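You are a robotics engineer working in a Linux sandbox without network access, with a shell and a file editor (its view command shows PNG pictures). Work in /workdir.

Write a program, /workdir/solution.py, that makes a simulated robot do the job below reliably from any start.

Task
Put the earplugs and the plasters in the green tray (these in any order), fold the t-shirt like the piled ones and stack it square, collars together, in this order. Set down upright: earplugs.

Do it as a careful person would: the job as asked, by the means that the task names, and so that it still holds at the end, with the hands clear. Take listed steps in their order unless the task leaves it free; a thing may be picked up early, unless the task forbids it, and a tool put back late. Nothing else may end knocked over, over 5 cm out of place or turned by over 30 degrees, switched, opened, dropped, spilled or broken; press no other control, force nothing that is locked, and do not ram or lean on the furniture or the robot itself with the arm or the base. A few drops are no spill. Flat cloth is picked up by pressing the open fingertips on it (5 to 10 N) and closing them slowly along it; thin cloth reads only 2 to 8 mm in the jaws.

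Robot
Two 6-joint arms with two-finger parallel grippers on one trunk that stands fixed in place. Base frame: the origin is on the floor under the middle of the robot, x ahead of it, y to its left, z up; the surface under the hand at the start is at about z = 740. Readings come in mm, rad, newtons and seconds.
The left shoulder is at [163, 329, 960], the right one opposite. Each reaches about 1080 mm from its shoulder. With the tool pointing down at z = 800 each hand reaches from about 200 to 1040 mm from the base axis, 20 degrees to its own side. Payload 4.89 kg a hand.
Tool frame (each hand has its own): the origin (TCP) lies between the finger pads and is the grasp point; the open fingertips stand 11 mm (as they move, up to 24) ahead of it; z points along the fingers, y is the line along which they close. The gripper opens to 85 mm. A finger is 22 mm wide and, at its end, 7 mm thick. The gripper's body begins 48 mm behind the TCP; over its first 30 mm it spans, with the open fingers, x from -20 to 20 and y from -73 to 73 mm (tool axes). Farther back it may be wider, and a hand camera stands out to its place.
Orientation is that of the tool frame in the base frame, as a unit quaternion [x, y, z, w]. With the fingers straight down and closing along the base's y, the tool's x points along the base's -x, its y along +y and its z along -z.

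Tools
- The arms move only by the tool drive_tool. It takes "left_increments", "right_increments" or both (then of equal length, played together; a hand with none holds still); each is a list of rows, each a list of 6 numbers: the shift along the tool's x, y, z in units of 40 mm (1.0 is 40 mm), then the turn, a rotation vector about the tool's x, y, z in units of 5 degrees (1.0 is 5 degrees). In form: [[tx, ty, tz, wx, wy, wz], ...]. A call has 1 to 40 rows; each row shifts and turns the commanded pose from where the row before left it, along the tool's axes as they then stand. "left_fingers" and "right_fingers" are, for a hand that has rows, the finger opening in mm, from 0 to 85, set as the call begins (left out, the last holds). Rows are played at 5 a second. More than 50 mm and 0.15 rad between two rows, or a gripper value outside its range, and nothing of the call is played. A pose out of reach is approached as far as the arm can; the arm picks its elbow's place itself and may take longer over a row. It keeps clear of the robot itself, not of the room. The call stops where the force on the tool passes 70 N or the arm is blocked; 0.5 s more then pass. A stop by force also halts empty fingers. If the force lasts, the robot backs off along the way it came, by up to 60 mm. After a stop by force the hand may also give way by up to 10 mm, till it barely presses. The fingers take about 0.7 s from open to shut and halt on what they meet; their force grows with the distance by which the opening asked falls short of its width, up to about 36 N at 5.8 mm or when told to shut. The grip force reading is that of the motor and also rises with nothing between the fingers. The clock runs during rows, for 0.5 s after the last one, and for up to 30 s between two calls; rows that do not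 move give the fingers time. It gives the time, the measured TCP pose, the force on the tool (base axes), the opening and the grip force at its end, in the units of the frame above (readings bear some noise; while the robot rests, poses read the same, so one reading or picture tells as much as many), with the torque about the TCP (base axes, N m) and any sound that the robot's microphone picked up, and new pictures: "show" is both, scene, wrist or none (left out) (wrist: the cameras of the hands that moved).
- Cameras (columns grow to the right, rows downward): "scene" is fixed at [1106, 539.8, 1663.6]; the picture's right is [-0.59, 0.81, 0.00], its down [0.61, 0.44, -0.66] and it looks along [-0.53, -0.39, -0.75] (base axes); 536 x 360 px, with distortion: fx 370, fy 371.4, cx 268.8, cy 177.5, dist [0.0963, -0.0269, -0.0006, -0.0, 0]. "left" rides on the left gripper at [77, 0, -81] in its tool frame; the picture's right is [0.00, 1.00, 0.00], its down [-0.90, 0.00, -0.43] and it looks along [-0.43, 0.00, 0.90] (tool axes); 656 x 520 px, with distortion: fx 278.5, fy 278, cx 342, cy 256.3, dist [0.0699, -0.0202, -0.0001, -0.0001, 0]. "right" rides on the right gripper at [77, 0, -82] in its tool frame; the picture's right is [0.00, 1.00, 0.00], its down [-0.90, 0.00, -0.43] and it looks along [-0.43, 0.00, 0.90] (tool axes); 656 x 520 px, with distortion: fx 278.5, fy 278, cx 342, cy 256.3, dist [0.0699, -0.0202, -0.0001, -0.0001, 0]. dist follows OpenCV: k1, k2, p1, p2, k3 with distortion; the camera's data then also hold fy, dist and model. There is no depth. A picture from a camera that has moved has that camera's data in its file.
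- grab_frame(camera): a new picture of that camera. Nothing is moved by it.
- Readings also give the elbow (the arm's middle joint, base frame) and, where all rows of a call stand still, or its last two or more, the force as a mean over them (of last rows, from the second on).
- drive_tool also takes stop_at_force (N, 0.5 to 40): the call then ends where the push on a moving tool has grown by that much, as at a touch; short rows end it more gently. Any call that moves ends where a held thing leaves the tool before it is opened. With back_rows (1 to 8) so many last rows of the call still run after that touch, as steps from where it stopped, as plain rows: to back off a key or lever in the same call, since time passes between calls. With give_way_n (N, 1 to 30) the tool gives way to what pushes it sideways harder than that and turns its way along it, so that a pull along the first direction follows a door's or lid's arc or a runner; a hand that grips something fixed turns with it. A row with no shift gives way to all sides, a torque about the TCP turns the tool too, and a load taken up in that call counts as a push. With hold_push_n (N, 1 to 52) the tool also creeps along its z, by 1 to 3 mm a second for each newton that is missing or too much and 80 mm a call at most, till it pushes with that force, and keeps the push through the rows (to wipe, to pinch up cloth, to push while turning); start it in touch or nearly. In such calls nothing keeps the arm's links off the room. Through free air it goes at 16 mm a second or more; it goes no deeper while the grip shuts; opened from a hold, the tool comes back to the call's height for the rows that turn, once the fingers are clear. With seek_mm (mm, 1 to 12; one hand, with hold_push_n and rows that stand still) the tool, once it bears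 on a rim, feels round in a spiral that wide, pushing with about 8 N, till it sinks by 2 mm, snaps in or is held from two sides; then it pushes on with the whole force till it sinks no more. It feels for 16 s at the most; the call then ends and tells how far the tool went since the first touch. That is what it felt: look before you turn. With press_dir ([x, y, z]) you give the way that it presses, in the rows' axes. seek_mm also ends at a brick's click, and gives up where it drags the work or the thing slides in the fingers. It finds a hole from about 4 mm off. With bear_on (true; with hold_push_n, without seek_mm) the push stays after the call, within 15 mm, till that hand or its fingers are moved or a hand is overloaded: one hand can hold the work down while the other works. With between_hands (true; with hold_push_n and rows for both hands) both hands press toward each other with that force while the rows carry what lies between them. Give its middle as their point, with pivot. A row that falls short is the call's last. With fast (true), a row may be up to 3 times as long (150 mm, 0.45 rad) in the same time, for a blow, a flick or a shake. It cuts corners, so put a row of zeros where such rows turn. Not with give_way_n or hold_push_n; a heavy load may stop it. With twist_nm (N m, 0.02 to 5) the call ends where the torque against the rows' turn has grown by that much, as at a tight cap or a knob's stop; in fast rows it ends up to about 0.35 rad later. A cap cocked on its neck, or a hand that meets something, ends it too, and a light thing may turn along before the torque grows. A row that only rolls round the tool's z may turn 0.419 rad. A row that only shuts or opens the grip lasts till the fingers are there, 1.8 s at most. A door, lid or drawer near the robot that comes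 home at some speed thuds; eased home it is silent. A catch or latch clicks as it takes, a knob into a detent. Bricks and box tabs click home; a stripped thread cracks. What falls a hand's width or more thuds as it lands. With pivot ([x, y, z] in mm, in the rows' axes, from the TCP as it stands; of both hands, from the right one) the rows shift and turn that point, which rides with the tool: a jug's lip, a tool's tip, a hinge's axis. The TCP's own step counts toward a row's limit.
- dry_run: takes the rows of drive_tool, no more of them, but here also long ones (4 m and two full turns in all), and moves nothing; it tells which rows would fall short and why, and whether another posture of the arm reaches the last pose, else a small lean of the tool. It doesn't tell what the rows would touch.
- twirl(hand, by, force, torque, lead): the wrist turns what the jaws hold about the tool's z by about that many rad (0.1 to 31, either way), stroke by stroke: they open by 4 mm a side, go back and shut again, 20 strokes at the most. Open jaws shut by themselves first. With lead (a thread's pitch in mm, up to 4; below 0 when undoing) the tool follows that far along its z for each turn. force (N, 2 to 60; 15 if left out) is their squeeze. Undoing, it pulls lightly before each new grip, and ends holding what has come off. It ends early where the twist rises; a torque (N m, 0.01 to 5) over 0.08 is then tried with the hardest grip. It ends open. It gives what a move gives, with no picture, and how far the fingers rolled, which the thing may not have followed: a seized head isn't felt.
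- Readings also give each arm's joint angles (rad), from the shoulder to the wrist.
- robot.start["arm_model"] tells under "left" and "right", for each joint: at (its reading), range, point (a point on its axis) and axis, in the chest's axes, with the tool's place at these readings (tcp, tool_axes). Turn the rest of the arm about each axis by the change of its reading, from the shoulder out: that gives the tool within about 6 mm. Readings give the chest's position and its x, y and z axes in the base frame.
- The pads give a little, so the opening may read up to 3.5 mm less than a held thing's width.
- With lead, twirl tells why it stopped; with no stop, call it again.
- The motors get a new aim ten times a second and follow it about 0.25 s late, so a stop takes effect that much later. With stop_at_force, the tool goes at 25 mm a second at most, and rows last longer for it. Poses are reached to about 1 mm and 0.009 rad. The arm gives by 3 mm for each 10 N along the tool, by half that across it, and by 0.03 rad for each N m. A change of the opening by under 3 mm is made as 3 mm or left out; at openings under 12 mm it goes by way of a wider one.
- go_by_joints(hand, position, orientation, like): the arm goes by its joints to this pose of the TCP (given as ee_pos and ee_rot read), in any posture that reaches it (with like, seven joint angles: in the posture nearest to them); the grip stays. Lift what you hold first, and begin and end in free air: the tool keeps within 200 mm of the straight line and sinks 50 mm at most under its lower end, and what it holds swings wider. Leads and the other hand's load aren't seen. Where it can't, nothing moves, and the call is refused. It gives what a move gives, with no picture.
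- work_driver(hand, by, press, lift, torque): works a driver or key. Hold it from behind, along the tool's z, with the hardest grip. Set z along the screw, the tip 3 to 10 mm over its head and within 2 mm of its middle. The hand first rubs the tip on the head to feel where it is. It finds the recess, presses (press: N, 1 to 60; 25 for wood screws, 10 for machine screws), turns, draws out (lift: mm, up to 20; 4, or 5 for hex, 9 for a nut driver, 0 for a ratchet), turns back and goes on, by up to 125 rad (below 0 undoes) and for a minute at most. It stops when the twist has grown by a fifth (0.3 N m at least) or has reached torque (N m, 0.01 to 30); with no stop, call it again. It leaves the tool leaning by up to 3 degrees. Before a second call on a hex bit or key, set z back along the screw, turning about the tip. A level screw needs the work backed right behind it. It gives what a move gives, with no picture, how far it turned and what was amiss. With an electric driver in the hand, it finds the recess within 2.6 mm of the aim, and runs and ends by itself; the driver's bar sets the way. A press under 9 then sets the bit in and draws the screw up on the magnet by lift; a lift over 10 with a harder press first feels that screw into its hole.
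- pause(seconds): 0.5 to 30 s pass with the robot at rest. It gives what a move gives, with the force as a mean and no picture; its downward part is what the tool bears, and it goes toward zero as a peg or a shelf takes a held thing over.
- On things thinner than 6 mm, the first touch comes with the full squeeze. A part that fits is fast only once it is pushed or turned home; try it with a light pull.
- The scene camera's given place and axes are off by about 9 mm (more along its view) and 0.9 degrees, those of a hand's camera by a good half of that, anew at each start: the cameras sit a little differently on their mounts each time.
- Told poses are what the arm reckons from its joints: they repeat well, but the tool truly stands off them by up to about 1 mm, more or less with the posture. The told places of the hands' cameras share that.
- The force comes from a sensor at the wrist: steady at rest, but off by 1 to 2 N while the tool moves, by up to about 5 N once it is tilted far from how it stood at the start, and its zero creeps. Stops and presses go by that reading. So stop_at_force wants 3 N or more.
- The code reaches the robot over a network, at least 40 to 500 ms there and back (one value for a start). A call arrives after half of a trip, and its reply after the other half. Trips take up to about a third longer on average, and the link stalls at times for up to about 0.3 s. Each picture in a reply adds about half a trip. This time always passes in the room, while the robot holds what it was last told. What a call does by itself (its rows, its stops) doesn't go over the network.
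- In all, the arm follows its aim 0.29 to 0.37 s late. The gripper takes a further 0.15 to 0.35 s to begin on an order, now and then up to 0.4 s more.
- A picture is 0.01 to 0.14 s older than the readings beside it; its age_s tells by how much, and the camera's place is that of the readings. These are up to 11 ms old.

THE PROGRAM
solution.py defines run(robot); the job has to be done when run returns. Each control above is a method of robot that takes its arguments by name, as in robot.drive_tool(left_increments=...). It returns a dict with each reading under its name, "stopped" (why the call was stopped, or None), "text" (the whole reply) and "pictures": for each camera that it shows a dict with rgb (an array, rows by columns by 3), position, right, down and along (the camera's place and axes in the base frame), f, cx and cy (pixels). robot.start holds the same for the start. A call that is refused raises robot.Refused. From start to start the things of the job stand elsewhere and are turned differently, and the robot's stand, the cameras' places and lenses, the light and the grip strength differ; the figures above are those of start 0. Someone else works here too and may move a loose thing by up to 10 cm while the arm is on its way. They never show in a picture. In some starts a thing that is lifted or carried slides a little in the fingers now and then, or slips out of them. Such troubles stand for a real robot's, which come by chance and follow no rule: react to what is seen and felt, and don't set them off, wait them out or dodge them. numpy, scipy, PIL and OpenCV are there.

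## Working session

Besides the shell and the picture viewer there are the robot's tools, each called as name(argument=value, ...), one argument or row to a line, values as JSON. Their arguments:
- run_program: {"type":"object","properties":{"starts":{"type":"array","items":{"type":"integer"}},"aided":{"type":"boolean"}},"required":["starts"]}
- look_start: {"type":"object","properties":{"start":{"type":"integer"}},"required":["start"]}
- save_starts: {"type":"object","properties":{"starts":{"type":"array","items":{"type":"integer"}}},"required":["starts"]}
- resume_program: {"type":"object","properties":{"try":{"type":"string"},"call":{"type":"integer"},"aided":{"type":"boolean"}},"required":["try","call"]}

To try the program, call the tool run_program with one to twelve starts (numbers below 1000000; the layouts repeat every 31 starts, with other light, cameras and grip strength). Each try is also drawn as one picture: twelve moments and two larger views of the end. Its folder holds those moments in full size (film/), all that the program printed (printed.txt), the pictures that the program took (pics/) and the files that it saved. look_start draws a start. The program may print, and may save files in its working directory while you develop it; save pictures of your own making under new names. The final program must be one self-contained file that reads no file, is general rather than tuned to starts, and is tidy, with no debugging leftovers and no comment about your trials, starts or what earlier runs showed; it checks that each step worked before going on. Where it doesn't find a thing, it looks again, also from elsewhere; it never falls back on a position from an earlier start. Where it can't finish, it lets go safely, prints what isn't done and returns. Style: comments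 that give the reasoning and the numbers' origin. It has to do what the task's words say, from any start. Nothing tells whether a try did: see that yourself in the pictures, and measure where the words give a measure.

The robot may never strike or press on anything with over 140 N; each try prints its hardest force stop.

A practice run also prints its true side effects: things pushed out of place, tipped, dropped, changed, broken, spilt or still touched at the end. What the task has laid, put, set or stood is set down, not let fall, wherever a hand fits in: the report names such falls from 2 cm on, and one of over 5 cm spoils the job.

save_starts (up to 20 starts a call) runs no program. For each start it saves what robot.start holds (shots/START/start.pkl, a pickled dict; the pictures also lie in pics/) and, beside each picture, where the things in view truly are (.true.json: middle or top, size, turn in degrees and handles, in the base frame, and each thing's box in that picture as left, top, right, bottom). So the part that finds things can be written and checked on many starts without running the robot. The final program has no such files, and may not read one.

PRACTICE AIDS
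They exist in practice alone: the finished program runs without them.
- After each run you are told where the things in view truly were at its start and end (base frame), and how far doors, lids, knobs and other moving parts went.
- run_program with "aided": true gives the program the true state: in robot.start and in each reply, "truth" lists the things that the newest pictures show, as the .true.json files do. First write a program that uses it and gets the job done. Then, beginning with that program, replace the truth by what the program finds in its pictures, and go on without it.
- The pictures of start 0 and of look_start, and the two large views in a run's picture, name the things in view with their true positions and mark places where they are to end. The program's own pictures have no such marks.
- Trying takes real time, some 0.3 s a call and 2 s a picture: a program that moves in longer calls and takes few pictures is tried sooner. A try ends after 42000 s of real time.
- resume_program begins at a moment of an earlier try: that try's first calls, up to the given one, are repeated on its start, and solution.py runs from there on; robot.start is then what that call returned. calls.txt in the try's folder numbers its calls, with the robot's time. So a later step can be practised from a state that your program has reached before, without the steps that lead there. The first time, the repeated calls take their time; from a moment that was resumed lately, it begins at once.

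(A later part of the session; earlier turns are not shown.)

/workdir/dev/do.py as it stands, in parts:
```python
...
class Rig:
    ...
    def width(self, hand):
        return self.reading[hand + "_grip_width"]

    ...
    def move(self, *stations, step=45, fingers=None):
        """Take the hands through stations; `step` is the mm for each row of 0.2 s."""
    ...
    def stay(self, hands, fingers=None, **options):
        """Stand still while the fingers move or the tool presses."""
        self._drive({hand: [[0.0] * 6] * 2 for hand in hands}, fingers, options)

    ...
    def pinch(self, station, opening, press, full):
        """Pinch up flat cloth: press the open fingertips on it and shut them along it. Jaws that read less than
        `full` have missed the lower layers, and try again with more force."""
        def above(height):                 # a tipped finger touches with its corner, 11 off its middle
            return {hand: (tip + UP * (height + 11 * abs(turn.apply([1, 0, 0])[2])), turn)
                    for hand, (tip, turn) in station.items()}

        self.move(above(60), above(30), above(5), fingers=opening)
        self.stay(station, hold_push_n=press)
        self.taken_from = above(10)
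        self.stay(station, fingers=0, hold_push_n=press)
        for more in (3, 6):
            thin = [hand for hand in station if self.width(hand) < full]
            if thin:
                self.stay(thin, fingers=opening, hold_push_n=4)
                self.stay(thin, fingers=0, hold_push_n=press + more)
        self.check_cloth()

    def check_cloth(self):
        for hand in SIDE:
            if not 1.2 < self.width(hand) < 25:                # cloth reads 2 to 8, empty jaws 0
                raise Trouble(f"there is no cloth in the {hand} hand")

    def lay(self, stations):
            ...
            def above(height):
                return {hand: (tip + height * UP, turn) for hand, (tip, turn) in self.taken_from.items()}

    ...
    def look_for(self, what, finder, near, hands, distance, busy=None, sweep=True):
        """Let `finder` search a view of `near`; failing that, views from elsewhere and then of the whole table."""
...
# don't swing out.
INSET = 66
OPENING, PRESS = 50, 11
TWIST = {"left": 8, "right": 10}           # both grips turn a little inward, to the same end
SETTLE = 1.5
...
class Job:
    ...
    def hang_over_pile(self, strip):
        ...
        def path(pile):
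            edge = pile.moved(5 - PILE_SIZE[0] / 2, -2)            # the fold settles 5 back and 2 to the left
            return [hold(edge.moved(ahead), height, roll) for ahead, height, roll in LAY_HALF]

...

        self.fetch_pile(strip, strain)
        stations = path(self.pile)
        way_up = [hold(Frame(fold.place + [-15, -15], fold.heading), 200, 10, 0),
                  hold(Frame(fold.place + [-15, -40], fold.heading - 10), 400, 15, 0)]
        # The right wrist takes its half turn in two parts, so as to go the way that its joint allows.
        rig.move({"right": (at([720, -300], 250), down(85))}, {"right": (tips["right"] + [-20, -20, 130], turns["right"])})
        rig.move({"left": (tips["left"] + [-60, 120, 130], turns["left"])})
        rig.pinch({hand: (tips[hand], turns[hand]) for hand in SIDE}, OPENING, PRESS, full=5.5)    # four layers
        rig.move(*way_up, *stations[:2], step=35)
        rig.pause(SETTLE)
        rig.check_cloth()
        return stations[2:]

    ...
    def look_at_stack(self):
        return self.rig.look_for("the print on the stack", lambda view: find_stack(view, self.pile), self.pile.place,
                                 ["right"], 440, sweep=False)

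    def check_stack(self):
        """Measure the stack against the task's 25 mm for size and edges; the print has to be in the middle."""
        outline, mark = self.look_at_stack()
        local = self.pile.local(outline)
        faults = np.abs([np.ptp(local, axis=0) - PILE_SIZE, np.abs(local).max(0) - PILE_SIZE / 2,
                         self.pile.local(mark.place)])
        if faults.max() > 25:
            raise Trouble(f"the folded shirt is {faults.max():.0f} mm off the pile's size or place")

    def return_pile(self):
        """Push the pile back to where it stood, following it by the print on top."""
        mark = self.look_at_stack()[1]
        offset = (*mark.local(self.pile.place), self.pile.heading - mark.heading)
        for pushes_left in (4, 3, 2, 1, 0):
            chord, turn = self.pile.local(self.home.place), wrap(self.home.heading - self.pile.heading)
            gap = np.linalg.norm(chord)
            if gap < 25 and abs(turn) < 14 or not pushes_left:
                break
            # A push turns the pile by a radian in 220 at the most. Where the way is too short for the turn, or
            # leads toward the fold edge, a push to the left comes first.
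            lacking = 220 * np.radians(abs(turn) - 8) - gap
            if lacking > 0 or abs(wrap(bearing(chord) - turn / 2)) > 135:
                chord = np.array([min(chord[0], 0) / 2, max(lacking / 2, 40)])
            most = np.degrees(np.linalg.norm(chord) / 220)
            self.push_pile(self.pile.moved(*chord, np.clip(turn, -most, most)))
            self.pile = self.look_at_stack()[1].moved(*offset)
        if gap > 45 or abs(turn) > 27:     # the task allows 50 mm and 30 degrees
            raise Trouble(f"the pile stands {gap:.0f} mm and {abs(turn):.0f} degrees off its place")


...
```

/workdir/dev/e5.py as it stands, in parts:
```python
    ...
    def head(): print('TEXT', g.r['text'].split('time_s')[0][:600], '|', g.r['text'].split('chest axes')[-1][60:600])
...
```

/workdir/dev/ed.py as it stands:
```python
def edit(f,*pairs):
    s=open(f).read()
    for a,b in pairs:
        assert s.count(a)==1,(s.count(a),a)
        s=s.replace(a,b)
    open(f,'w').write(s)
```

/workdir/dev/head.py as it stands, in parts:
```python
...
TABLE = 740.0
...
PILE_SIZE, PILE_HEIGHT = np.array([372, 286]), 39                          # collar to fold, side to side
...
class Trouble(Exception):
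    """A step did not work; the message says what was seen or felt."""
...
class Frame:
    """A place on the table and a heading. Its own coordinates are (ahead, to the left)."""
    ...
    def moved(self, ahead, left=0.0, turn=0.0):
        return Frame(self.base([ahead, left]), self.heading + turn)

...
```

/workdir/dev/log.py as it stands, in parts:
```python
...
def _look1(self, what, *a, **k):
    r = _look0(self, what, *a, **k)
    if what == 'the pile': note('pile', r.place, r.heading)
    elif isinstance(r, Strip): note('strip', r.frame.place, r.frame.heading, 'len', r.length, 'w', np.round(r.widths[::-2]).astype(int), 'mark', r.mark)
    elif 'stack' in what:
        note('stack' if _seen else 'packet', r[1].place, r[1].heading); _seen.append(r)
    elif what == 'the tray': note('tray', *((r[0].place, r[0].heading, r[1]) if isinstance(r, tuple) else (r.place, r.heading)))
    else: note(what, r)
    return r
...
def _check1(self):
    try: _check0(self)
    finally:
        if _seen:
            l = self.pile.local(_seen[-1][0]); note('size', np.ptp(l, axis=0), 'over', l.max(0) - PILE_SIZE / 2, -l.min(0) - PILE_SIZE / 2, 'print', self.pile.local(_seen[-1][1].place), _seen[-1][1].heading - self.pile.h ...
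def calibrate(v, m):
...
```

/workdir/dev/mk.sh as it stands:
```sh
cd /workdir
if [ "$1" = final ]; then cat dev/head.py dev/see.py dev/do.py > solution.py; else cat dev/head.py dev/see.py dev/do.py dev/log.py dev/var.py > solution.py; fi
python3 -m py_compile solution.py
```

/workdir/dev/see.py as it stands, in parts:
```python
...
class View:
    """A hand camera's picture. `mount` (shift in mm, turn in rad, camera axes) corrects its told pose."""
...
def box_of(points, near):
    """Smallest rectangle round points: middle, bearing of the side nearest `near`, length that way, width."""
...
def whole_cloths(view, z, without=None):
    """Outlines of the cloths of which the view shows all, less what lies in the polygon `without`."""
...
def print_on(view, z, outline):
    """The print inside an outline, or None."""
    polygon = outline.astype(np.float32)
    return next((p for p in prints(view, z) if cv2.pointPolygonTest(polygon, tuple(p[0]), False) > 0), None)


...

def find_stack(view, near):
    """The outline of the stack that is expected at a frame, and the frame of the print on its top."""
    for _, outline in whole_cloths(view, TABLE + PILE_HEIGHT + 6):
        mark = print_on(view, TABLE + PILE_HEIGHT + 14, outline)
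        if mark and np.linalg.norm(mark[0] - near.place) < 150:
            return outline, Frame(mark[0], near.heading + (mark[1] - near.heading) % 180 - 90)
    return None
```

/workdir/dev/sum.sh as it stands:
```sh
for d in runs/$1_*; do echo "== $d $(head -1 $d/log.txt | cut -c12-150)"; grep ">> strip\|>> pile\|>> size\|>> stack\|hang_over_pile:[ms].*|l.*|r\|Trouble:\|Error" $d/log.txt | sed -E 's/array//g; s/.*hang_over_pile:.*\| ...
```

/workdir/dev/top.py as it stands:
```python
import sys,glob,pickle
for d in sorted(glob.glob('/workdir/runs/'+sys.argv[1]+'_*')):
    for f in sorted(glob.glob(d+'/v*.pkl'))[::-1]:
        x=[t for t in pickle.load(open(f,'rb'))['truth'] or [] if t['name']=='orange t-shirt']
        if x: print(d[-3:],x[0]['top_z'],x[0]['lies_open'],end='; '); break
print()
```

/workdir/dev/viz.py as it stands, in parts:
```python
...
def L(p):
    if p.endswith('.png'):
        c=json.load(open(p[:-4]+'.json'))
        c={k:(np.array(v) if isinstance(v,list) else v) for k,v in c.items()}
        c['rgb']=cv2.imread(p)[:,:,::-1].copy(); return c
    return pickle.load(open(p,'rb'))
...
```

run_program(
  starts=[158,159,160,161,162,163,164,165,166,167,168,169],
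  aided=true,
)

```text
start 158: the program ran to its end; ended at 215 s after 81 calls; force stops 0; side effects: none; picture: runs/025_start158/film.png
truly, at the start (base frame, mm): earplugs middle [790.0, 375.0, 766.0], turned -117.0 degrees; green tray top [598.0, 360.0, 744.0], turned -90.0 degrees; plasters middle [736.0, -309.0, 762.0], turned -104.0 degrees; orange t-shirt middle [807.0, 21.0, 750.0], its own corners (two of the hem, then the upper outer ends) [[550.0, 206.0, 742.0], [574.0, -267.0, 750.0], [947.0, -293.0, 743.0], [871.0, 389.0, 766.0]], the middle of its top edge [1035.0, 64.0, 742.0], 70% lying open; green tray middle [598.0, 360.0, 755.0], turned -90.0 degrees
truly, at the end (base frame, mm): earplugs middle [598.0, 394.0, 770.0], turned -161.0 degrees; green tray top [598.0, 360.0, 744.0], turned -90.0 degrees; plasters middle [598.0, 327.0, 766.0], turned -100.0 degrees; orange t-shirt middle [741.0, -544.0, 794.0], its own corners (two of the hem, then the upper outer ends) [[848.0, -450.0, 786.0], [852.0, -524.0, 796.0], [841.0, -566.0, 797.0], [842.0, -501.0, 806.0]], the middle of its top edge [915.0, -512.0, 781.0], 29% lying open; green tray middle [598.0, 360.0, 755.0], turned -90.0 degrees; folded orange t-shirt middle [754.0, -542.0, 769.0], turned -74.0 degrees; folded orange t-shirt middle [758.0, -546.0, 749.0], turned -76.0 degrees

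start 159: the program ran to its end; ended at 182 s after 78 calls; force stops 0; side effects: none; picture: runs/025_start159/film.png
truly, at the start (base frame, mm): earplugs middle [723.0, 398.0, 766.0], turned -102.0 degrees; green tray top [548.0, 410.0, 744.0], turned -90.0 degrees; plasters middle [672.0, -244.0, 762.0], turned -67.0 degrees; orange t-shirt middle [757.0, 71.0, 750.0], its own corners (two of the hem, then the upper outer ends) [[500.0, 256.0, 742.0], [524.0, -218.0, 750.0], [897.0, -243.0, 743.0], [821.0, 438.0, 766.0]], the middle of its top edge [985.0, 114.0, 742.0], 70% lying open; green tray middle [548.0, 410.0, 755.0], turned -90.0 degrees; folded orange t-shirt middle [665.0, -495.0, 769.0], turned -88.0 degrees; folded orange t-shirt middle [671.0, -502.0, 749.0], turned -91.0 degrees
truly, at the end (base frame, mm): earplugs middle [548.0, 444.0, 770.0], turned -132.0 degrees; green tray top [548.0, 410.0, 744.0], turned -90.0 degrees; plasters middle [548.0, 377.0, 766.0], turned -66.0 degrees; orange t-shirt middle [652.0, -492.0, 793.0], its own corners (two of the hem, then the upper outer ends) [[783.0, -431.0, 791.0], [758.0, -507.0, 795.0], [724.0, -466.0, 793.0], [755.0, -506.0, 806.0]], the middle of its top edge [833.0, -473.0, 781.0], 28% lying open; folded orange t-shirt middle [666.0, -491.0, 769.0], turned -83.0 degrees; green tray middle [548.0, 410.0, 755.0], turned -90.0 degrees; folded orange t-shirt middle [669.0, -486.0, 749.0], turned -84.0 degrees

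start 160: the program ran to its end; ended at 226 s after 94 calls; force stops 0; side effects: none; picture: runs/025_start160/film.png
truly, at the start (base frame, mm): earplugs middle [698.0, 370.0, 766.0], turned 35.0 degrees; green tray top [548.0, 260.0, 744.0], turned -90.0 degrees; plasters middle [684.0, -399.0, 762.0], turned -60.0 degrees; orange t-shirt middle [757.0, -79.0, 750.0], its own corners (two of the hem, then the upper outer ends) [[500.0, 106.0, 742.0], [524.0, -368.0, 750.0], [897.0, -393.0, 743.0], [821.0, 288.0, 766.0]], the middle of its top edge [985.0, -36.0, 742.0], 70% lying open; green tray middle [548.0, 260.0, 755.0], turned -90.0 degrees
truly, at the end (base frame, mm): earplugs middle [549.0, 294.0, 770.0], turned 34.0 degrees; green tray top [548.0, 260.0, 744.0], turned -90.0 degrees; plasters middle [548.0, 225.0, 766.0], turned -57.0 degrees; orange t-shirt middle [663.0, -595.0, 794.0], its own corners (two of the hem, then the upper outer ends) [[787.0, -484.0, 781.0], [764.0, -644.0, 790.0], [726.0, -603.0, 786.0], [809.0, -492.0, 780.0]], the middle of its top edge [823.0, -607.0, 781.0], 28% lying open; folded orange t-shirt middle [666.0, -610.0, 769.0], turned -92.0 degrees; folded orange t-shirt middle [671.0, -614.0, 749.0], turned -93.0 degrees
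Not done: the pile is not back in its place, as the print on the stack can't be seen.
Not done: the stack is not neat, as the print on the stack can't be seen.

start 161: the program ran to its end; ended at 187 s after 80 calls; force stops 0; side effects: none; picture: runs/025_start161/film.png
truly, at the start (base frame, mm): earplugs middle [691.0, 436.0, 766.0], turned -1.0 degrees; green tray top [548.0, 360.0, 744.0], turned -90.0 degrees; plasters middle [738.0, -271.0, 762.0], turned -86.0 degrees; orange t-shirt middle [757.0, 21.0, 750.0], its own corners (two of the hem, then the upper outer ends) [[500.0, 206.0, 742.0], [524.0, -268.0, 750.0], [897.0, -293.0, 743.0], [821.0, 388.0, 766.0]], the middle of its top edge [985.0, 64.0, 742.0], 70% lying open; green tray middle [548.0, 360.0, 755.0], turned -90.0 degrees; folded orange t-shirt middle [739.0, -524.0, 769.0], turned -75.0 degrees; folded orange t-shirt middle [743.0, -528.0, 749.0], turned -78.0 degrees
truly, at the end (base frame, mm): earplugs middle [549.0, 392.0, 770.0], turned 13.0 degrees; green tray top [548.0, 360.0, 744.0], turned -90.0 degrees; plasters middle [549.0, 326.0, 766.0], turned -130.0 degrees; orange t-shirt middle [717.0, -518.0, 793.0], its own corners (two of the hem, then the upper outer ends) [[830.0, -423.0, 791.0], [830.0, -545.0, 786.0], [800.0, -501.0, 789.0], [820.0, -516.0, 805.0]], the middle of its top edge [898.0, -454.0, 781.0], 30% lying open; green tray middle [548.0, 360.0, 755.0], turned -90.0 degrees; folded orange t-shirt middle [728.0, -516.0, 769.0], turned -77.0 degrees; folded orange t-shirt middle [731.0, -516.0, 749.0], turned -79.0 degrees

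start 162: the program ran to its end; ended at 176 s after 78 calls; force stops 0; side effects: none; picture: runs/025_start162/film.png
truly, at the start (base frame, mm): earplugs middle [744.0, 378.0, 766.0], turned -67.0 degrees; green tray top [598.0, 360.0, 744.0], turned -90.0 degrees; plasters middle [802.0, -314.0, 762.0], turned -93.0 degrees; orange t-shirt middle [807.0, 21.0, 750.0], its own corners (two of the hem, then the upper outer ends) [[550.0, 206.0, 742.0], [574.0, -268.0, 750.0], [947.0, -293.0, 743.0], [871.0, 388.0, 766.0]], the middle of its top edge [1035.0, 64.0, 742.0], 70% lying open; green tray middle [598.0, 360.0, 755.0], turned -90.0 degrees
truly, at the end (base frame, mm): earplugs middle [599.0, 393.0, 770.0], turned -37.0 degrees; green tray top [598.0, 360.0, 744.0], turned -90.0 degrees; plasters middle [600.0, 328.0, 766.0], turned -93.0 degrees; orange t-shirt middle [723.0, -537.0, 793.0], its own corners (two of the hem, then the upper outer ends) [[833.0, -422.0, 792.0], [864.0, -537.0, 787.0], [804.0, -508.0, 784.0], [828.0, -540.0, 802.0]], the middle of its top edge [904.0, -504.0, 781.0], 29% lying open; folded orange t-shirt middle [735.0, -538.0, 769.0], turned -75.0 degrees; green tray middle [598.0, 360.0, 755.0], turned -90.0 degrees; folded orange t-shirt middle [737.0, -539.0, 749.0], turned -77.0 degrees

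start 163: the program ran to its end; ended at 182 s after 80 calls; force stops 0; side effects: none; picture: runs/025_start163/film.png
truly, at the start (base frame, mm): earplugs middle [752.0, 412.0, 766.0], turned -79.0 degrees; green tray top [598.0, 360.0, 744.0], turned -90.0 degrees; plasters middle [792.0, -304.0, 762.0], turned -92.0 degrees; orange t-shirt middle [807.0, 21.0, 750.0], its own corners (two of the hem, then the upper outer ends) [[550.0, 206.0, 742.0], [574.0, -268.0, 750.0], [947.0, -293.0, 743.0], [871.0, 388.0, 766.0]], the middle of its top edge [1035.0, 64.0, 742.0], 70% lying open; green tray middle [598.0, 360.0, 755.0], turned -90.0 degrees
truly, at the end (base frame, mm): earplugs middle [599.0, 396.0, 770.0], turned -79.0 degrees; green tray top [598.0, 360.0, 744.0], turned -90.0 degrees; plasters middle [598.0, 328.0, 766.0], turned -77.0 degrees; orange t-shirt middle [695.0, -498.0, 792.0], its own corners (two of the hem, then the upper outer ends) [[832.0, -424.0, 804.0], [808.0, -562.0, 800.0], [784.0, -492.0, 787.0], [787.0, -509.0, 800.0]], the middle of its top edge [875.0, -500.0, 781.0], 28% lying open; folded orange t-shirt middle [706.0, -499.0, 769.0], turned -89.0 degrees; folded orange t-shirt middle [709.0, -498.0, 749.0], turned -89.0 degrees; green tray middle [598.0, 360.0, 755.0], turned -90.0 degrees

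start 164: the program ran to its end; ended at 197 s after 83 calls; force stops 0; side effects: none; picture: runs/025_start164/film.png
truly, at the start (base frame, mm): earplugs middle [746.0, 254.0, 766.0], turned -167.0 degrees; green tray top [598.0, 210.0, 744.0], turned -90.0 degrees; plasters middle [733.0, -465.0, 762.0], turned -51.0 degrees; orange t-shirt middle [807.0, -129.0, 750.0], its own corners (two of the hem, then the upper outer ends) [[550.0, 56.0, 742.0], [574.0, -418.0, 750.0], [947.0, -443.0, 743.0], [871.0, 238.0, 766.0]], the middle of its top edge [1035.0, -86.0, 742.0], 70% lying open; green tray middle [598.0, 210.0, 755.0], turned -90.0 degrees
truly, at the end (base frame, mm): earplugs middle [598.0, 243.0, 770.0], turned -152.0 degrees; green tray top [598.0, 210.0, 744.0], turned -90.0 degrees; plasters middle [599.0, 176.0, 766.0], turned -52.0 degrees; orange t-shirt middle [776.0, -693.0, 794.0], its own corners (two of the hem, then the upper outer ends) [[901.0, -611.0, 788.0], [911.0, -725.0, 789.0], [854.0, -680.0, 787.0], [880.0, -678.0, 802.0]], the middle of its top edge [952.0, -686.0, 781.0], 28% lying open

start 165: the program ran to its end; ended at 198 s after 78 calls; force stops 0; side effects: none; picture: runs/025_start165/film.png
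truly, at the start (base frame, mm): earplugs middle [664.0, 325.0, 766.0], turned -75.0 degrees; green tray top [548.0, 360.0, 744.0], turned -90.0 degrees; plasters middle [690.0, -291.0, 762.0], turned -85.0 degrees; orange t-shirt middle [757.0, 21.0, 750.0], its own corners (two of the hem, then the upper outer ends) [[500.0, 206.0, 742.0], [524.0, -268.0, 750.0], [897.0, -293.0, 743.0], [821.0, 388.0, 766.0]], the middle of its top edge [985.0, 64.0, 742.0], 70% lying open; green tray middle [548.0, 360.0, 755.0], turned -90.0 degrees
truly, at the end (base frame, mm): earplugs middle [548.0, 394.0, 770.0], turned -29.0 degrees; green tray top [548.0, 360.0, 744.0], turned -90.0 degrees; plasters middle [548.0, 324.0, 766.0], turned -84.0 degrees; orange t-shirt middle [721.0, -534.0, 794.0], its own corners (two of the hem, then the upper outer ends) [[872.0, -475.0, 791.0], [837.0, -553.0, 794.0], [808.0, -539.0, 784.0], [792.0, -598.0, 805.0]], the middle of its top edge [902.0, -542.0, 781.0], 27% lying open; green tray middle [548.0, 360.0, 755.0], turned -90.0 degrees; folded orange t-shirt middle [735.0, -536.0, 769.0], turned -92.0 degrees; folded orange t-shirt middle [739.0, -540.0, 749.0], turned -93.0 degrees

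start 166: the program ran to its end; ended at 200 s after 84 calls; force stops 0; side effects: none; picture: runs/025_start166/film.png
truly, at the start (base frame, mm): earplugs middle [737.0, 175.0, 766.0], turned -109.0 degrees; green tray top [598.0, 210.0, 744.0], turned -90.0 degrees; plasters middle [768.0, -452.0, 762.0], turned -70.0 degrees; orange t-shirt middle [807.0, -129.0, 750.0], its own corners (two of the hem, then the upper outer ends) [[550.0, 56.0, 742.0], [574.0, -418.0, 750.0], [947.0, -443.0, 743.0], [871.0, 238.0, 766.0]], the middle of its top edge [1035.0, -86.0, 742.0], 70% lying open; green tray middle [598.0, 210.0, 755.0], turned -90.0 degrees
truly, at the end (base frame, mm): earplugs middle [600.0, 244.0, 770.0], turned -154.0 degrees; green tray top [598.0, 210.0, 744.0], turned -90.0 degrees; plasters middle [600.0, 176.0, 766.0], turned -75.0 degrees; orange t-shirt middle [720.0, -657.0, 794.0], its own corners (two of the hem, then the upper outer ends) [[847.0, -634.0, 802.0], [840.0, -720.0, 783.0], [805.0, -722.0, 804.0], [814.0, -663.0, 801.0]], the middle of its top edge [896.0, -683.0, 781.0], 28% lying open; folded orange t-shirt middle [735.0, -660.0, 769.0], turned -99.0 degrees; folded orange t-shirt middle [738.0, -667.0, 749.0], turned -100.0 degrees

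start 167: the program ran to its end; ended at 213 s after 90 calls; force stops 0; side effects: none; picture: runs/025_start167/film.png
truly, at the start (base frame, mm): earplugs middle [718.0, 377.0, 766.0], turned 103.0 degrees; green tray top [598.0, 260.0, 744.0], turned -90.0 degrees; plasters middle [791.0, -412.0, 762.0], turned -85.0 degrees; orange t-shirt middle [807.0, -79.0, 750.0], its own corners (two of the hem, then the upper outer ends) [[550.0, 106.0, 742.0], [574.0, -368.0, 750.0], [947.0, -393.0, 743.0], [871.0, 288.0, 766.0]], the middle of its top edge [1035.0, -36.0, 742.0], 70% lying open; green tray middle [598.0, 260.0, 755.0], turned -90.0 degrees; folded orange t-shirt middle [785.0, -618.0, 769.0], turned -95.0 degrees; folded orange t-shirt middle [789.0, -633.0, 749.0], turned -98.0 degrees
truly, at the end (base frame, mm): earplugs middle [598.0, 295.0, 770.0], turned 103.0 degrees; green tray top [598.0, 260.0, 744.0], turned -90.0 degrees; plasters middle [597.0, 226.0, 766.0], turned -84.0 degrees; orange t-shirt middle [782.0, -628.0, 794.0], its own corners (two of the hem, then the upper outer ends) [[927.0, -577.0, 790.0], [840.0, -734.0, 781.0], [900.0, -757.0, 781.0], [845.0, -631.0, 797.0]], the middle of its top edge [949.0, -625.0, 781.0], 29% lying open; folded orange t-shirt middle [785.0, -620.0, 769.0], turned -96.0 degrees
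Not done: the stack is not neat, as the folded shirt is 34 mm off the pile's size or place.

start 168: the program ran to its end; ended at 205 s after 78 calls; force stops 0; side effects: none; picture: runs/025_start168/film.png
truly, at the start (base frame, mm): earplugs middle [752.0, 236.0, 766.0], turned 102.0 degrees; green tray top [598.0, 210.0, 744.0], turned -90.0 degrees; plasters middle [718.0, -451.0, 762.0], turned -99.0 degrees; orange t-shirt middle [807.0, -129.0, 750.0], its own corners (two of the hem, then the upper outer ends) [[550.0, 56.0, 742.0], [574.0, -418.0, 750.0], [947.0, -443.0, 743.0], [871.0, 238.0, 766.0]], the middle of its top edge [1035.0, -86.0, 742.0], 70% lying open; green tray middle [598.0, 210.0, 755.0], turned -90.0 degrees
truly, at the end (base frame, mm): earplugs middle [599.0, 245.0, 770.0], turned 102.0 degrees; green tray top [598.0, 210.0, 744.0], turned -90.0 degrees; plasters middle [597.0, 179.0, 766.0], turned -99.0 degrees; orange t-shirt middle [771.0, -641.0, 793.0], its own corners (two of the hem, then the upper outer ends) [[914.0, -572.0, 790.0], [893.0, -682.0, 793.0], [856.0, -647.0, 787.0], [856.0, -669.0, 808.0]], the middle of its top edge [947.0, -657.0, 785.0], 28% lying open

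start 169: the program ran to its end; ended at 179 s after 78 calls; force stops 0; side effects: none; picture: runs/025_start169/film.png
truly, at the start (base frame, mm): earplugs middle [802.0, 471.0, 766.0], turned 61.0 degrees; green tray top [548.0, 360.0, 744.0], turned -90.0 degrees; plasters middle [724.0, -276.0, 762.0], turned -97.0 degrees; orange t-shirt middle [757.0, 21.0, 750.0], its own corners (two of the hem, then the upper outer ends) [[500.0, 206.0, 742.0], [524.0, -268.0, 750.0], [897.0, -293.0, 743.0], [821.0, 388.0, 766.0]], the middle of its top edge [985.0, 64.0, 742.0], 70% lying open; green tray middle [548.0, 360.0, 755.0], turned -90.0 degrees
truly, at the end (base frame, mm): earplugs middle [550.0, 394.0, 770.0], turned 61.0 degrees; green tray top [548.0, 360.0, 744.0], turned -90.0 degrees; plasters middle [548.0, 327.0, 766.0], turned -127.0 degrees; orange t-shirt middle [656.0, -506.0, 792.0], its own corners (two of the hem, then the upper outer ends) [[788.0, -425.0, 784.0], [789.0, -543.0, 789.0], [734.0, -495.0, 791.0], [759.0, -502.0, 797.0]], the middle of its top edge [834.0, -496.0, 781.0], 29% lying open; folded orange t-shirt middle [668.0, -505.0, 769.0], turned -83.0 degrees; folded orange t-shirt middle [672.0, -506.0, 749.0], turned -86.0 degrees; green tray middle [548.0, 360.0, 755.0], turned -90.0 degrees
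```

```bash
cd /workdir; bash dev/sum.sh 025 | sed -E 's/w(49|50)\.[0-9]w(49|50)\.[0-9];//g; s/stack \[[^;]*;//g'; python3 dev/top.py 025; python3 dev/pk2.py 025
```

```text
== runs/025_start158 {}
pile [ 775.8 -547.5] 16.3;strip [855.5 476.3] 82.2 len 687.4 w [268 264 261 261 255 253] mark [-169.9 2.6];pile [ 670.9 -446.3] 29.7;w7.9w4.3;w6.9w4.3;size [371.2 296.7] over [-4.6 1.7] [3.8 9.1] print [11. -6.9] -1.6;
== runs/025_start159 {}
pile [ 667.7 -496.3] 0.0;strip [802.4 502.3] 83.0 len 686.2 w [263 263 262 261 257 260] mark [-169.2 5.2];pile [ 668.4 -423. ] 23.4;w8.0w7.2;w6.5w5.1;size [374.1 290.4] over [-2.7 5.4] [ 4.8 -1. ] print [12.6 -6.4] -0.4;
== runs/025_start160 {}
pile [ 677.6 -624.2] 2.7;strip [827.2 503.4] 82.0 len 691.4 w [266 266 264 264 260 260] mark [-174. 12.3];pile [ 671.1 -432.6] 24.4;w4.1w7.2;w3.1w5.3;size [402.1 389.6] over [ 11.6 247.6] [ 18.5 -144. ] print [ 10.5 185.2] 26.6;
== runs/025_start161 {'TWIST': {'left': 3, 'right': 4}}
pile [ 742. -524.2] 14.0;strip [814.3 503.8] 82.5 len 686.6 w [262 265 267 261 257 258] mark [-168.6 7.7];pile [ 668.3 -418. ] 30.5;w8.1w4.7;w6.5w6.0;size [385.2 306.9] over [ 9.1 10.9] [ 4.2 10. ] print [17.5 6.2] 1.3;
== runs/025_start162 {'TWIST': {'left': 3, 'right': 4}}
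pile [ 753.2 -544.7] 15.5;strip [857.9 475.3] 83.3 len 686.2 w [262 259 261 261 262 262] mark [-170.6 5.1];pile [ 670.5 -448.6] 34.3;w6.8w6.4;w6.4w5.6;size [372.4 291.4] over [-3.8 8.1] [ 4.2 -2.7] print [12.9 -8.5] -1.1;
== runs/025_start163 {'TWIST': {'left': 3, 'right': 4}}
pile [ 732.9 -506.2] -1.6;strip [852.7 476.1] 82.9 len 690.0 w [262 265 265 263 259 263] mark [-170.8 7. ];pile [ 670.6 -439. ] 27.6;w5.2w6.4;w6.4w5.2;size [365.2 302.8] over [-10.7 9.4] [3.9 7.4] print [8.4 2. ] -2.7;
== runs/025_start164 {'TWIST': {'left': 3, 'right': 4}, 'INSET': 72}
pile [ 793.5 -701.9] 8.7;strip [872.6 452.8] 82.5 len 691.7 w [266 269 271 267 263 262] mark [-173.2 4. ];pile [ 673.8 -476. ] 35.5;w7.2w8.0;w6.5w6.1;size [368.1 296.4] over [-6.8 3.6] [3. 6.8] print [12. -7.1] -0.7;
== runs/025_start165 {'TWIST': {'left': 3, 'right': 4}, 'INSET': 72}
pile [ 759. -544.8] -0.0;strip [813.5 504. ] 82.5 len 690.7 w [265 263 262 264 262 263] mark [-170.7 7.1];pile [ 674. -426.2] 26.6;w7.1w6.8;w6.5w6.1;size [370.7 281.5] over [-4.7 -0.3] [ 3.3 -4.2] print [12.3 -3.6] 1.0;
== runs/025_start166 {'TWIST': {'left': 3, 'right': 4}, 'INSET': 72}
pile [ 739.5 -670.2] -7.6;strip [872.8 453.9] 82.7 len 685.5 w [268 270 269 263 260 264] mark [-169.7 4. ];pile [ 669.9 -470.1] 35.8;w7.4w8.2;w5.9w6.6;size [369.3 288.6] over [-7.7 2.5] [5. 0.1] print [11.7 -5.5] 1.0;
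== runs/025_start167 {'TAUT': 7}
pile [ 788.3 -619.7] -5.7;strip [869.1 464.5] 82.6 len 690.3 w [261 261 256 258 257 253] mark [-172.3 3.3];pile [ 673.3 -453.9] 28.4;w3.6w6.8;w6.1w3.2;size [371.4 319.6] over [-7.6 11.3] [ 7. 22.3] print [5.9 8.6] -0.3;
== runs/025_start168 {'TAUT': 7}
pile [ 803.9 -655.3] -3.6;strip [871. 458.2] 82.8 len 693.0 w [266 266 262 262 264 266] mark [-172.2 3.3];pile [ 673.4 -461. ] 30.0;w6.8w6.8;w6.1w6.1;size [364.5 288.2] over [-10.9 2.3] [ 3.4 -0.1] print [ 8.6 -3. ] -1.1;
== runs/025_start169 {'TAUT': 7}
pile [ 676.8 -512.7] 5.2;strip [807.6 502.9] 82.8 len 686.5 w [262 264 264 264 261 264] mark [-168.7 5.2];pile [ 669.6 -420.2] 21.8;w7.8w7.0;w6.7w6.3;size [370.3 295.4] over [-5.2 7.2] [3.5 2.1] print [11.4 -0.4] -0.9;
158 821.0 0.29; 159 818.0 0.28; 160 830.0 0.28; 161 816.0 0.3; 162 819.0 0.29; 163 823.0 0.28; 164 822.0 0.28; 165 817.0 0.27; 166 824.0 0.28; 167 827.0 0.29; 168 819.0 0.28; 169 813.0 0.29; 
```

View /workdir/v/a.png

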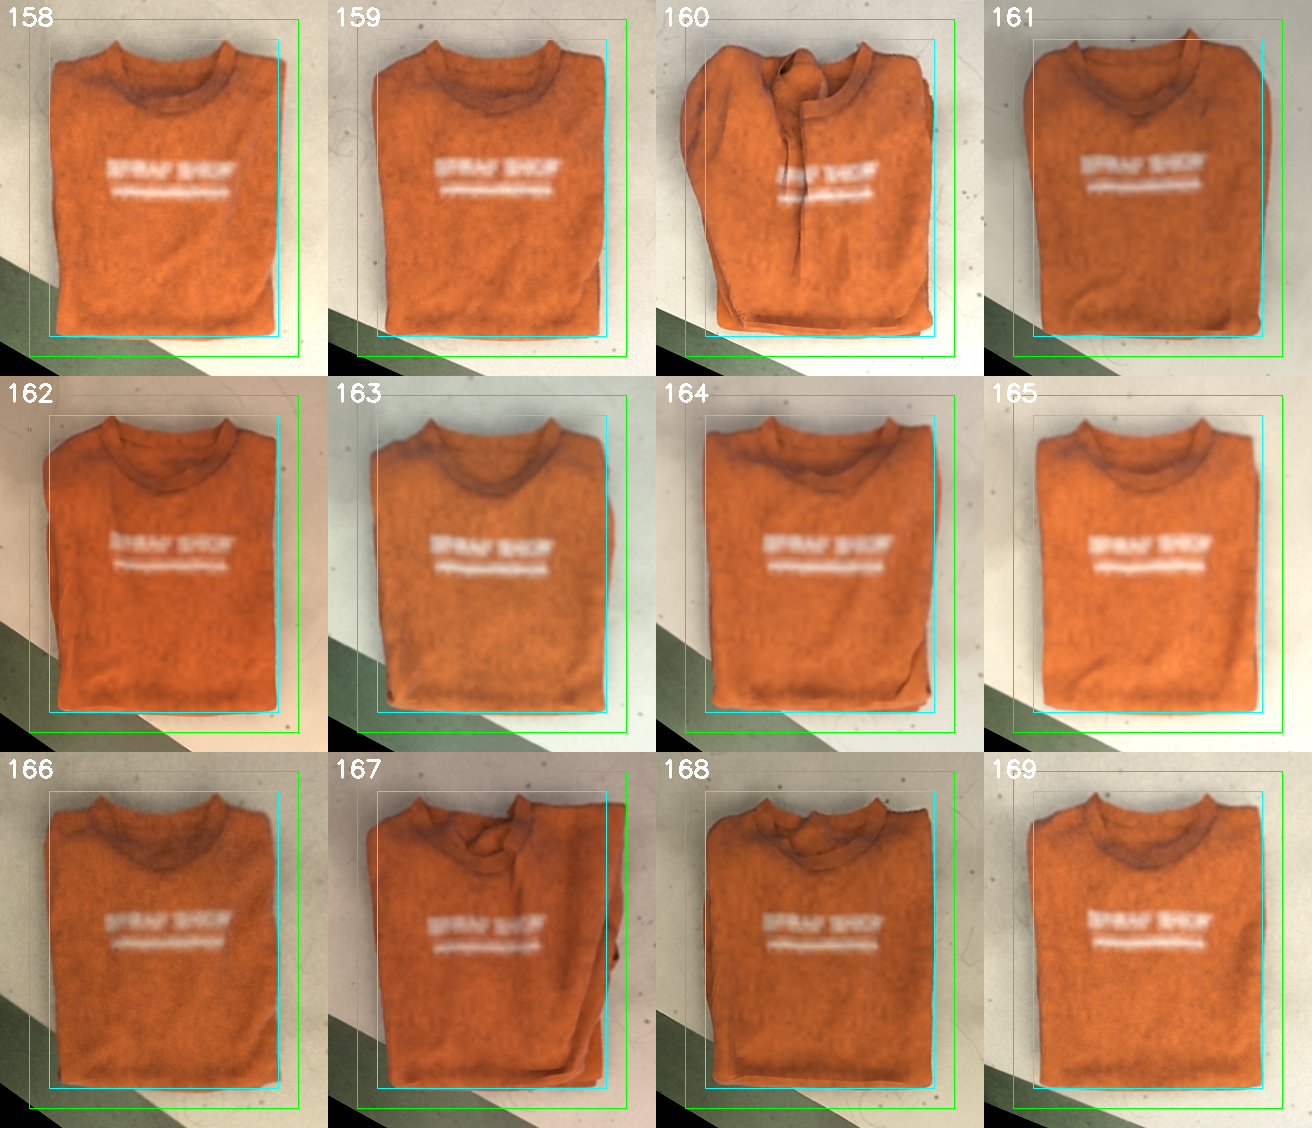

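```bash
cd /workdir; for s in 160 167 158 161; do echo "== $s"; grep "hang_over_pile:\|fold_shirt:" runs/025_start$s/log.txt | sed -n '3,$p' | cut -d' ' -f2,4- | sed 's/hang_over_pile//' | cut -c1-140; done; echo; for d in runs/025_* runs/023_*; do echo -n "${d: -3}: "; grep "hang_over_pile:stay\|hang_over_pile:move.*|l.*|r\|fold_shirt:move" $d/log.txt | sed -n '3,$p' | grep -o "|[lr] [^|]* w[0-9.]*" | sed -E 's/\|([lr]).* F\[.*,(.*)\] w(.*)/\1\3(\2)/' | tr '\n' ' '; echo; done
```

```text
== 160
t144 :move |l [715,149,756] F[2,0,1] w49.9 |r [845,132,752] F[-1,0,1] w50.4  
t145 :stay |l [720,148,751] F[2,1,1] w49.9 |r [847,132,745] F[0,1,2] w50.4  
t148 :stay |l [727,147,750] F[1,0,15] w4.1 |r [849,132,746] F[0,0,11] w7.2  
t150 :stay |l [726,147,747] F[3,0,7] w50.9  
t154 :stay |l [729,146,749] F[4,-2,17] w3.6  
t156 :stay |l [727,147,746] F[3,0,9] w52.3  
t162 :stay |l [731,147,749] F[5,1,19] w6.0  
t170 :move |l [801,-306,1144] F[3,-2,1] w3.1 |r [858,-427,1153] F[-1,1,0] w5.3  
t177 fold_shirt:move |l [491,-444,799] F[3,-2,2] w3.6 |r [547,-569,800] F[0,2,1] w5.3  
t179 fold_shirt:stay |l [491,-443,798] F[2,-1,1] w35.3 |r [547,-569,799] F[0,1,1] w35.3  
== 167
t139 :move |l [766,109,756] F[-2,0,0] w50.4 |r [889,94,753] F[0,0,1] w50.0  
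t140 :stay |l [769,109,752] F[-2,0,0] w50.4 |r [891,93,746] F[-1,1,3] w50.0  
t146 :stay |l [775,108,750] F[-1,2,12] w3.6 |r [894,92,748] F[0,-2,12] w6.8  
t148 :stay |l [774,108,747] F[-3,0,5] w50.7  
t151 :stay |l [777,108,750] F[-2,2,15] w6.8  
t157 :move |l [793,-319,1150] F[1,-2,0] w6.1 |r [860,-439,1149] F[-1,3,0] w3.2  
t165 fold_shirt:move |l [494,-477,800] F[3,0,2] w6.5 |r [560,-597,797] F[0,2,1] w3.2  
t166 fold_shirt:stay |l [493,-477,799] F[0,0,0] w35.1 |r [560,-597,797] F[0,0,0] w35.1  
== 158
t152 :move |l [749,121,756] F[0,0,0] w50.5 |r [873,104,752] F[0,-1,0] w50.2  
t153 :stay |l [753,121,751] F[0,0,0] w50.5 |r [876,104,745] F[-1,0,2] w50.5  
t159 :stay |l [759,119,750] F[0,-1,13] w7.9 |r [878,104,747] F[0,1,12] w4.3  
t161 :stay |r [876,104,745] F[0,0,3] w50.2  
t167 :stay |r [880,104,747] F[0,0,15] w7.3  
t174 :move |l [791,-312,1147] F[1,-1,0] w6.9 |r [849,-424,1150] F[-1,0,-1] w4.3  
t182 fold_shirt:move |l [491,-474,800] F[4,-2,2] w7.3 |r [560,-590,798] F[1,2,1] w4.3  
t184 fold_shirt:stay |l [491,-474,799] F[1,0,0] w34.6 |r [559,-590,798] F[0,0,0] w35.6  
== 161
t133 :move |l [706,148,755] F[-2,2,0] w50.4 |r [834,132,751] F[0,-1,0] w49.9  
t134 :stay |l [710,148,751] F[-2,2,0] w50.4 |r [837,132,744] F[-2,0,3] w49.9  
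t136 :stay |l [714,147,751] F[-3,2,11] w8.1 |r [838,132,746] F[-2,-1,12] w4.7  
t138 :stay |r [837,132,744] F[-1,-1,3] w49.7  
t144 :stay |r [839,133,746] F[-2,-1,15] w7.3  
t152 :move |l [781,-279,1151] F[-1,0,-1] w6.5 |r [851,-395,1150] F[-1,0,-2] w6.0  
t160 fold_shirt:move |l [492,-447,799] F[0,2,2] w6.8 |r [559,-565,798] F[-1,0,0] w6.0  
t162 fold_shirt:stay |l [491,-448,798] F[-2,1,-1] w34.8 |r [559,-565,798] F[-1,-1,0] w35.1  

158: l7.9(13) r4.3(12) r50.2(3) r7.3(15) l6.9(0) r4.3(-1) l7.3(2) r4.3(1) 
159: l8.0(14) r7.2(11) l6.5(-2) r5.1(0) l6.8(3) r5.1(2) 
160: l4.1(15) r7.2(11) l50.9(7) l3.6(17) l52.3(9) l6.0(19) l3.1(1) r5.3(0) l3.6(2) r5.3(1) 
161: l8.1(11) r4.7(12) r49.7(3) r7.3(15) l6.5(-1) r6.0(-2) l6.8(2) r6.0(0) 
162: l6.8(13) r6.4(11) l6.4(3) r5.6(-1) l6.4(6) r5.6(1) 
163: l5.2(12) r6.4(11) l50.0(6) l8.0(17) l6.4(1) r5.2(-1) l6.8(4) r5.2(2) 
164: l7.2(13) r8.0(12) l6.5(0) r6.1(-1) l6.5(4) r6.1(1) 
165: l7.1(12) r6.8(12) l6.5(-1) r6.1(-1) l6.8(4) r6.5(1) 
166: l7.4(11) r8.2(11) l5.9(0) r6.6(-1) l6.2(2) r6.6(0) 
167: l3.6(12) r6.8(12) l50.7(5) l6.8(15) l6.1(0) r3.2(0) l6.5(2) r3.2(1) 
168: l6.8(13) r6.8(12) l6.1(-1) r6.1(-1) l6.5(2) r6.1(1) 
169: l7.8(12) r7.0(11) l6.7(1) r6.3(-1) l6.7(4) r6.3(1) 
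147: l4.0(10) r7.5(12) l50.4(4) l7.2(16) l6.4(2) r6.4(-1) l6.4(3) r6.4(1) 
148: l6.8(12) r8.4(10) l6.1(1) r6.8(-2) l6.5(5) r6.8(0) 
149: l6.5(12) r7.1(12) l6.0(-2) r6.0(-1) l6.0(2) r6.5(2) 
150: l7.5(14) r7.2(11) l6.4(0) r6.4(-1) l6.7(4) r6.4(2) 
152: l7.8(16) r8.4(11) l6.5(1) r5.9(-2) l6.8(3) r6.5(0) 
157: l5.5(13) r8.1(12) l5.2(0) r6.3(0) l5.2(2) r6.7(1) 
```

```bash
cd /workdir; python3 - <<'E'
import sys; sys.path.insert(0,'dev')
from ed import edit
edit('dev/do.py',
('''        """Pinch up flat cloth: press the open fingertips on it and shut them along it. Jaws that read less than
        `full` have missed the lower layers, and try again with more force."""
''','''        """Pinch up flat cloth: press the open fingertips on it and shut them along it. Jaws that read less than
        `full`, at once or after a short lift, don't hold the lower layers and try again with more force."""
'''),
('''        self.stay(station, fingers=0, hold_push_n=press)
        for more in (3, 6):
            thin = [hand for hand in station if self.width(hand) < full]
            if thin:
                self.stay(thin, fingers=opening, hold_push_n=4)
                self.stay(thin, fingers=0, hold_push_n=press + more)
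        self.check_cloth()
''','''        self.stay(station, fingers=0, hold_push_n=press)
        for more in (2, 4, 4):
            if not thin():
                self.move(above(45), step=20)
                if not thin():
                    return
                self.move(above(5), step=20)
            again = thin()
            if again:
                self.stay(again, fingers=opening, hold_push_n=4)
                self.stay(again, fingers=0, hold_push_n=press + more)
        self.check_cloth()
'''),
('''        self.move(above(60), above(30), above(5), fingers=opening)
''','''        def thin():
            return [hand for hand in station if self.width(hand) < full]

        self.move(above(60), above(30), above(5), fingers=opening)
'''),
('full=5.5)    # four layers','full=4.8)    # four layers read 5 to 8'),
('INSET = 66','INSET = 70'),('TWIST = {"left": 8, "right": 10}','TWIST = {"left": 4, "right": 4}'),
('''        return self.rig.look_for("the print on the stack", lambda view: find_stack(view, self.pile), self.pile.place,
                                 ["right"], 440, sweep=False)
''','''        return self.rig.look_for("the stack", lambda view: find_stack(view, self.pile), self.pile.place, ["right"], 440)
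'''),
('''        outline, mark = self.look_at_stack()
        local = self.pile.local(outline)
        faults = np.abs([np.ptp(local, axis=0) - PILE_SIZE, np.abs(local).max(0) - PILE_SIZE / 2,
                         self.pile.local(mark.place)])
''','''        _, outline, mark = self.look_at_stack()
        if mark is None:
            raise Trouble("its print doesn't show smooth on top")
        local = self.pile.local(outline)
        faults = np.abs([np.ptp(local, axis=0) - PILE_SIZE, np.abs(local).max(0) - PILE_SIZE / 2, self.pile.local(mark[0])])
'''),
('''following it by the print on top."""
        mark = self.look_at_stack()[1]
        offset = (*mark.local(self.pile.place), self.pile.heading - mark.heading)
''','''following it by the outline of the shirt on top."""
        top = self.look_at_stack()[0]
        offset = (*top.local(self.pile.place), self.pile.heading - top.heading)
'''),
('self.look_at_stack()[1].moved(*offset)','self.look_at_stack()[0].moved(*offset)'))
s=open('dev/see.py').read(); i=s.index('def find_stack')
open('dev/see.py','w').write(s[:i]+'''def find_stack(view, near):
    """The stack that is expected at a frame: the frame of its outline's box, the outline, and its print if any."""
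    for area, outline in whole_cloths(view, TABLE + PILE_HEIGHT + 6):
        middle, turn, _, _ = box_of(outline, near.heading)
        if 0.75 < area / PILE_SIZE.prod() < 1.4 and np.linalg.norm(middle - near.place) < 150:
            return Frame(middle, turn), outline, print_on(view, TABLE + PILE_HEIGHT + 14, outline)
    return None
''')
edit('dev/log.py',("r[1].place, r[1].heading); _seen","r[0].place, r[0].heading); _seen"),
("l = self.pile.local(_seen[-1][0])","l = self.pile.local(_seen[-1][1])"),
("'print', self.pile.local(_seen[-1][1].place), _seen[-1][1].heading - self.pile.heading)","'print', _seen[-1][2] and self.pile.local(_seen[-1][2][0]))"))
E
cat > dev/var.py <<'E'
VARIANTS = {s: dict(OPENING=[50, 60, 70][i // 4]) for i, s in enumerate(range(170, 182))}
E
cat > dev/grip.sh <<'E'
for d in runs/$1_*; do echo -n "${d: -3}: "; grep "hang_over_pile:stay\|hang_over_pile:move.*|l.*|r\|fold_shirt:move" $d/log.txt | sed -n '3,$p' | grep -o "|[lr] [^|]* w[0-9.]*" | sed -E 's/\|([lr]) \[.*,(.*)\] F\[.*\] w(.*)/\1\3@\2/; s/@7[45][0-9]//' | tr '\n' ' '; grep ">> size" $d/log.txt | sed -E 's/ +/ /g; s/>> size//'; done
E
bash dev/mk.sh; python3 - <<'E'
import sys,glob,re; sys.path.insert(0,'dev')
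from viz import L
exec(open('dev/head.py').read()+open('dev/see.py').read())
np.set_printoptions(precision=0,suppress=True,linewidth=200)
for d in sorted(glob.glob('runs/025_*')):
    t=open(d+'/log.txt').read(); o=[]
    for m in re.finditer(r'#(\d+) view (\w+)\n>> (?:stack|packet) \[\s*(\S+)\s+(\S+)\s*\] (\S+)',t):
        c=L(f'{d}/v{int(m[1]):03d}_{m[2]}.pkl'); n=Frame([float(m[3]),float(m[4])],float(m[5])); r=find_stack(View(c,c['hand'],c['mount']),n)
        o.append(r and (*np.round(n.local(r[0].place)).tolist(),round(r[0].heading-n.heading)))
    print(d[-3:],o)
E
```

```text
158 [(-12.0, 6.0, 0), (-13.0, 6.0, 0), (-14.0, 6.0, 0)]
159 [(-17.0, 9.0, 1), (-18.0, 9.0, 1), (-17.0, 11.0, 0)]
160 [(-5.0, 27.0, -6)]
161 [(-17.0, -10.0, 2), (-17.0, -9.0, 1), (-16.0, -6.0, -1)]
162 [(-16.0, 14.0, 1), (-16.0, 14.0, 1), (-17.0, 14.0, 1)]
163 [(-14.0, -3.0, 4), (-15.0, -2.0, 3), (-16.0, -2.0, 3)]
164 [(-13.0, 7.0, 0), (-16.0, 6.0, 0), (-17.0, 6.0, 0)]
165 [(-16.0, 2.0, 0), (-18.0, 3.0, 1), (-17.0, 5.0, 1)]
166 [(-16.0, 8.0, 1), (-18.0, 5.0, 0), (-19.0, 6.0, 0), (-19.0, 6.0, 0)]
167 [(-11.0, -10.0, -1), (-12.0, -19.0, 2), (-14.0, -16.0, 1), (-13.0, -17.0, 2)]
168 [(-13.0, 4.0, 1), (-16.0, 4.0, 1), (-17.0, 3.0, 2)]
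169 [(-15.0, 1.0, 2), (-15.0, 1.0, 3), (-15.0, 1.0, 2)]
```

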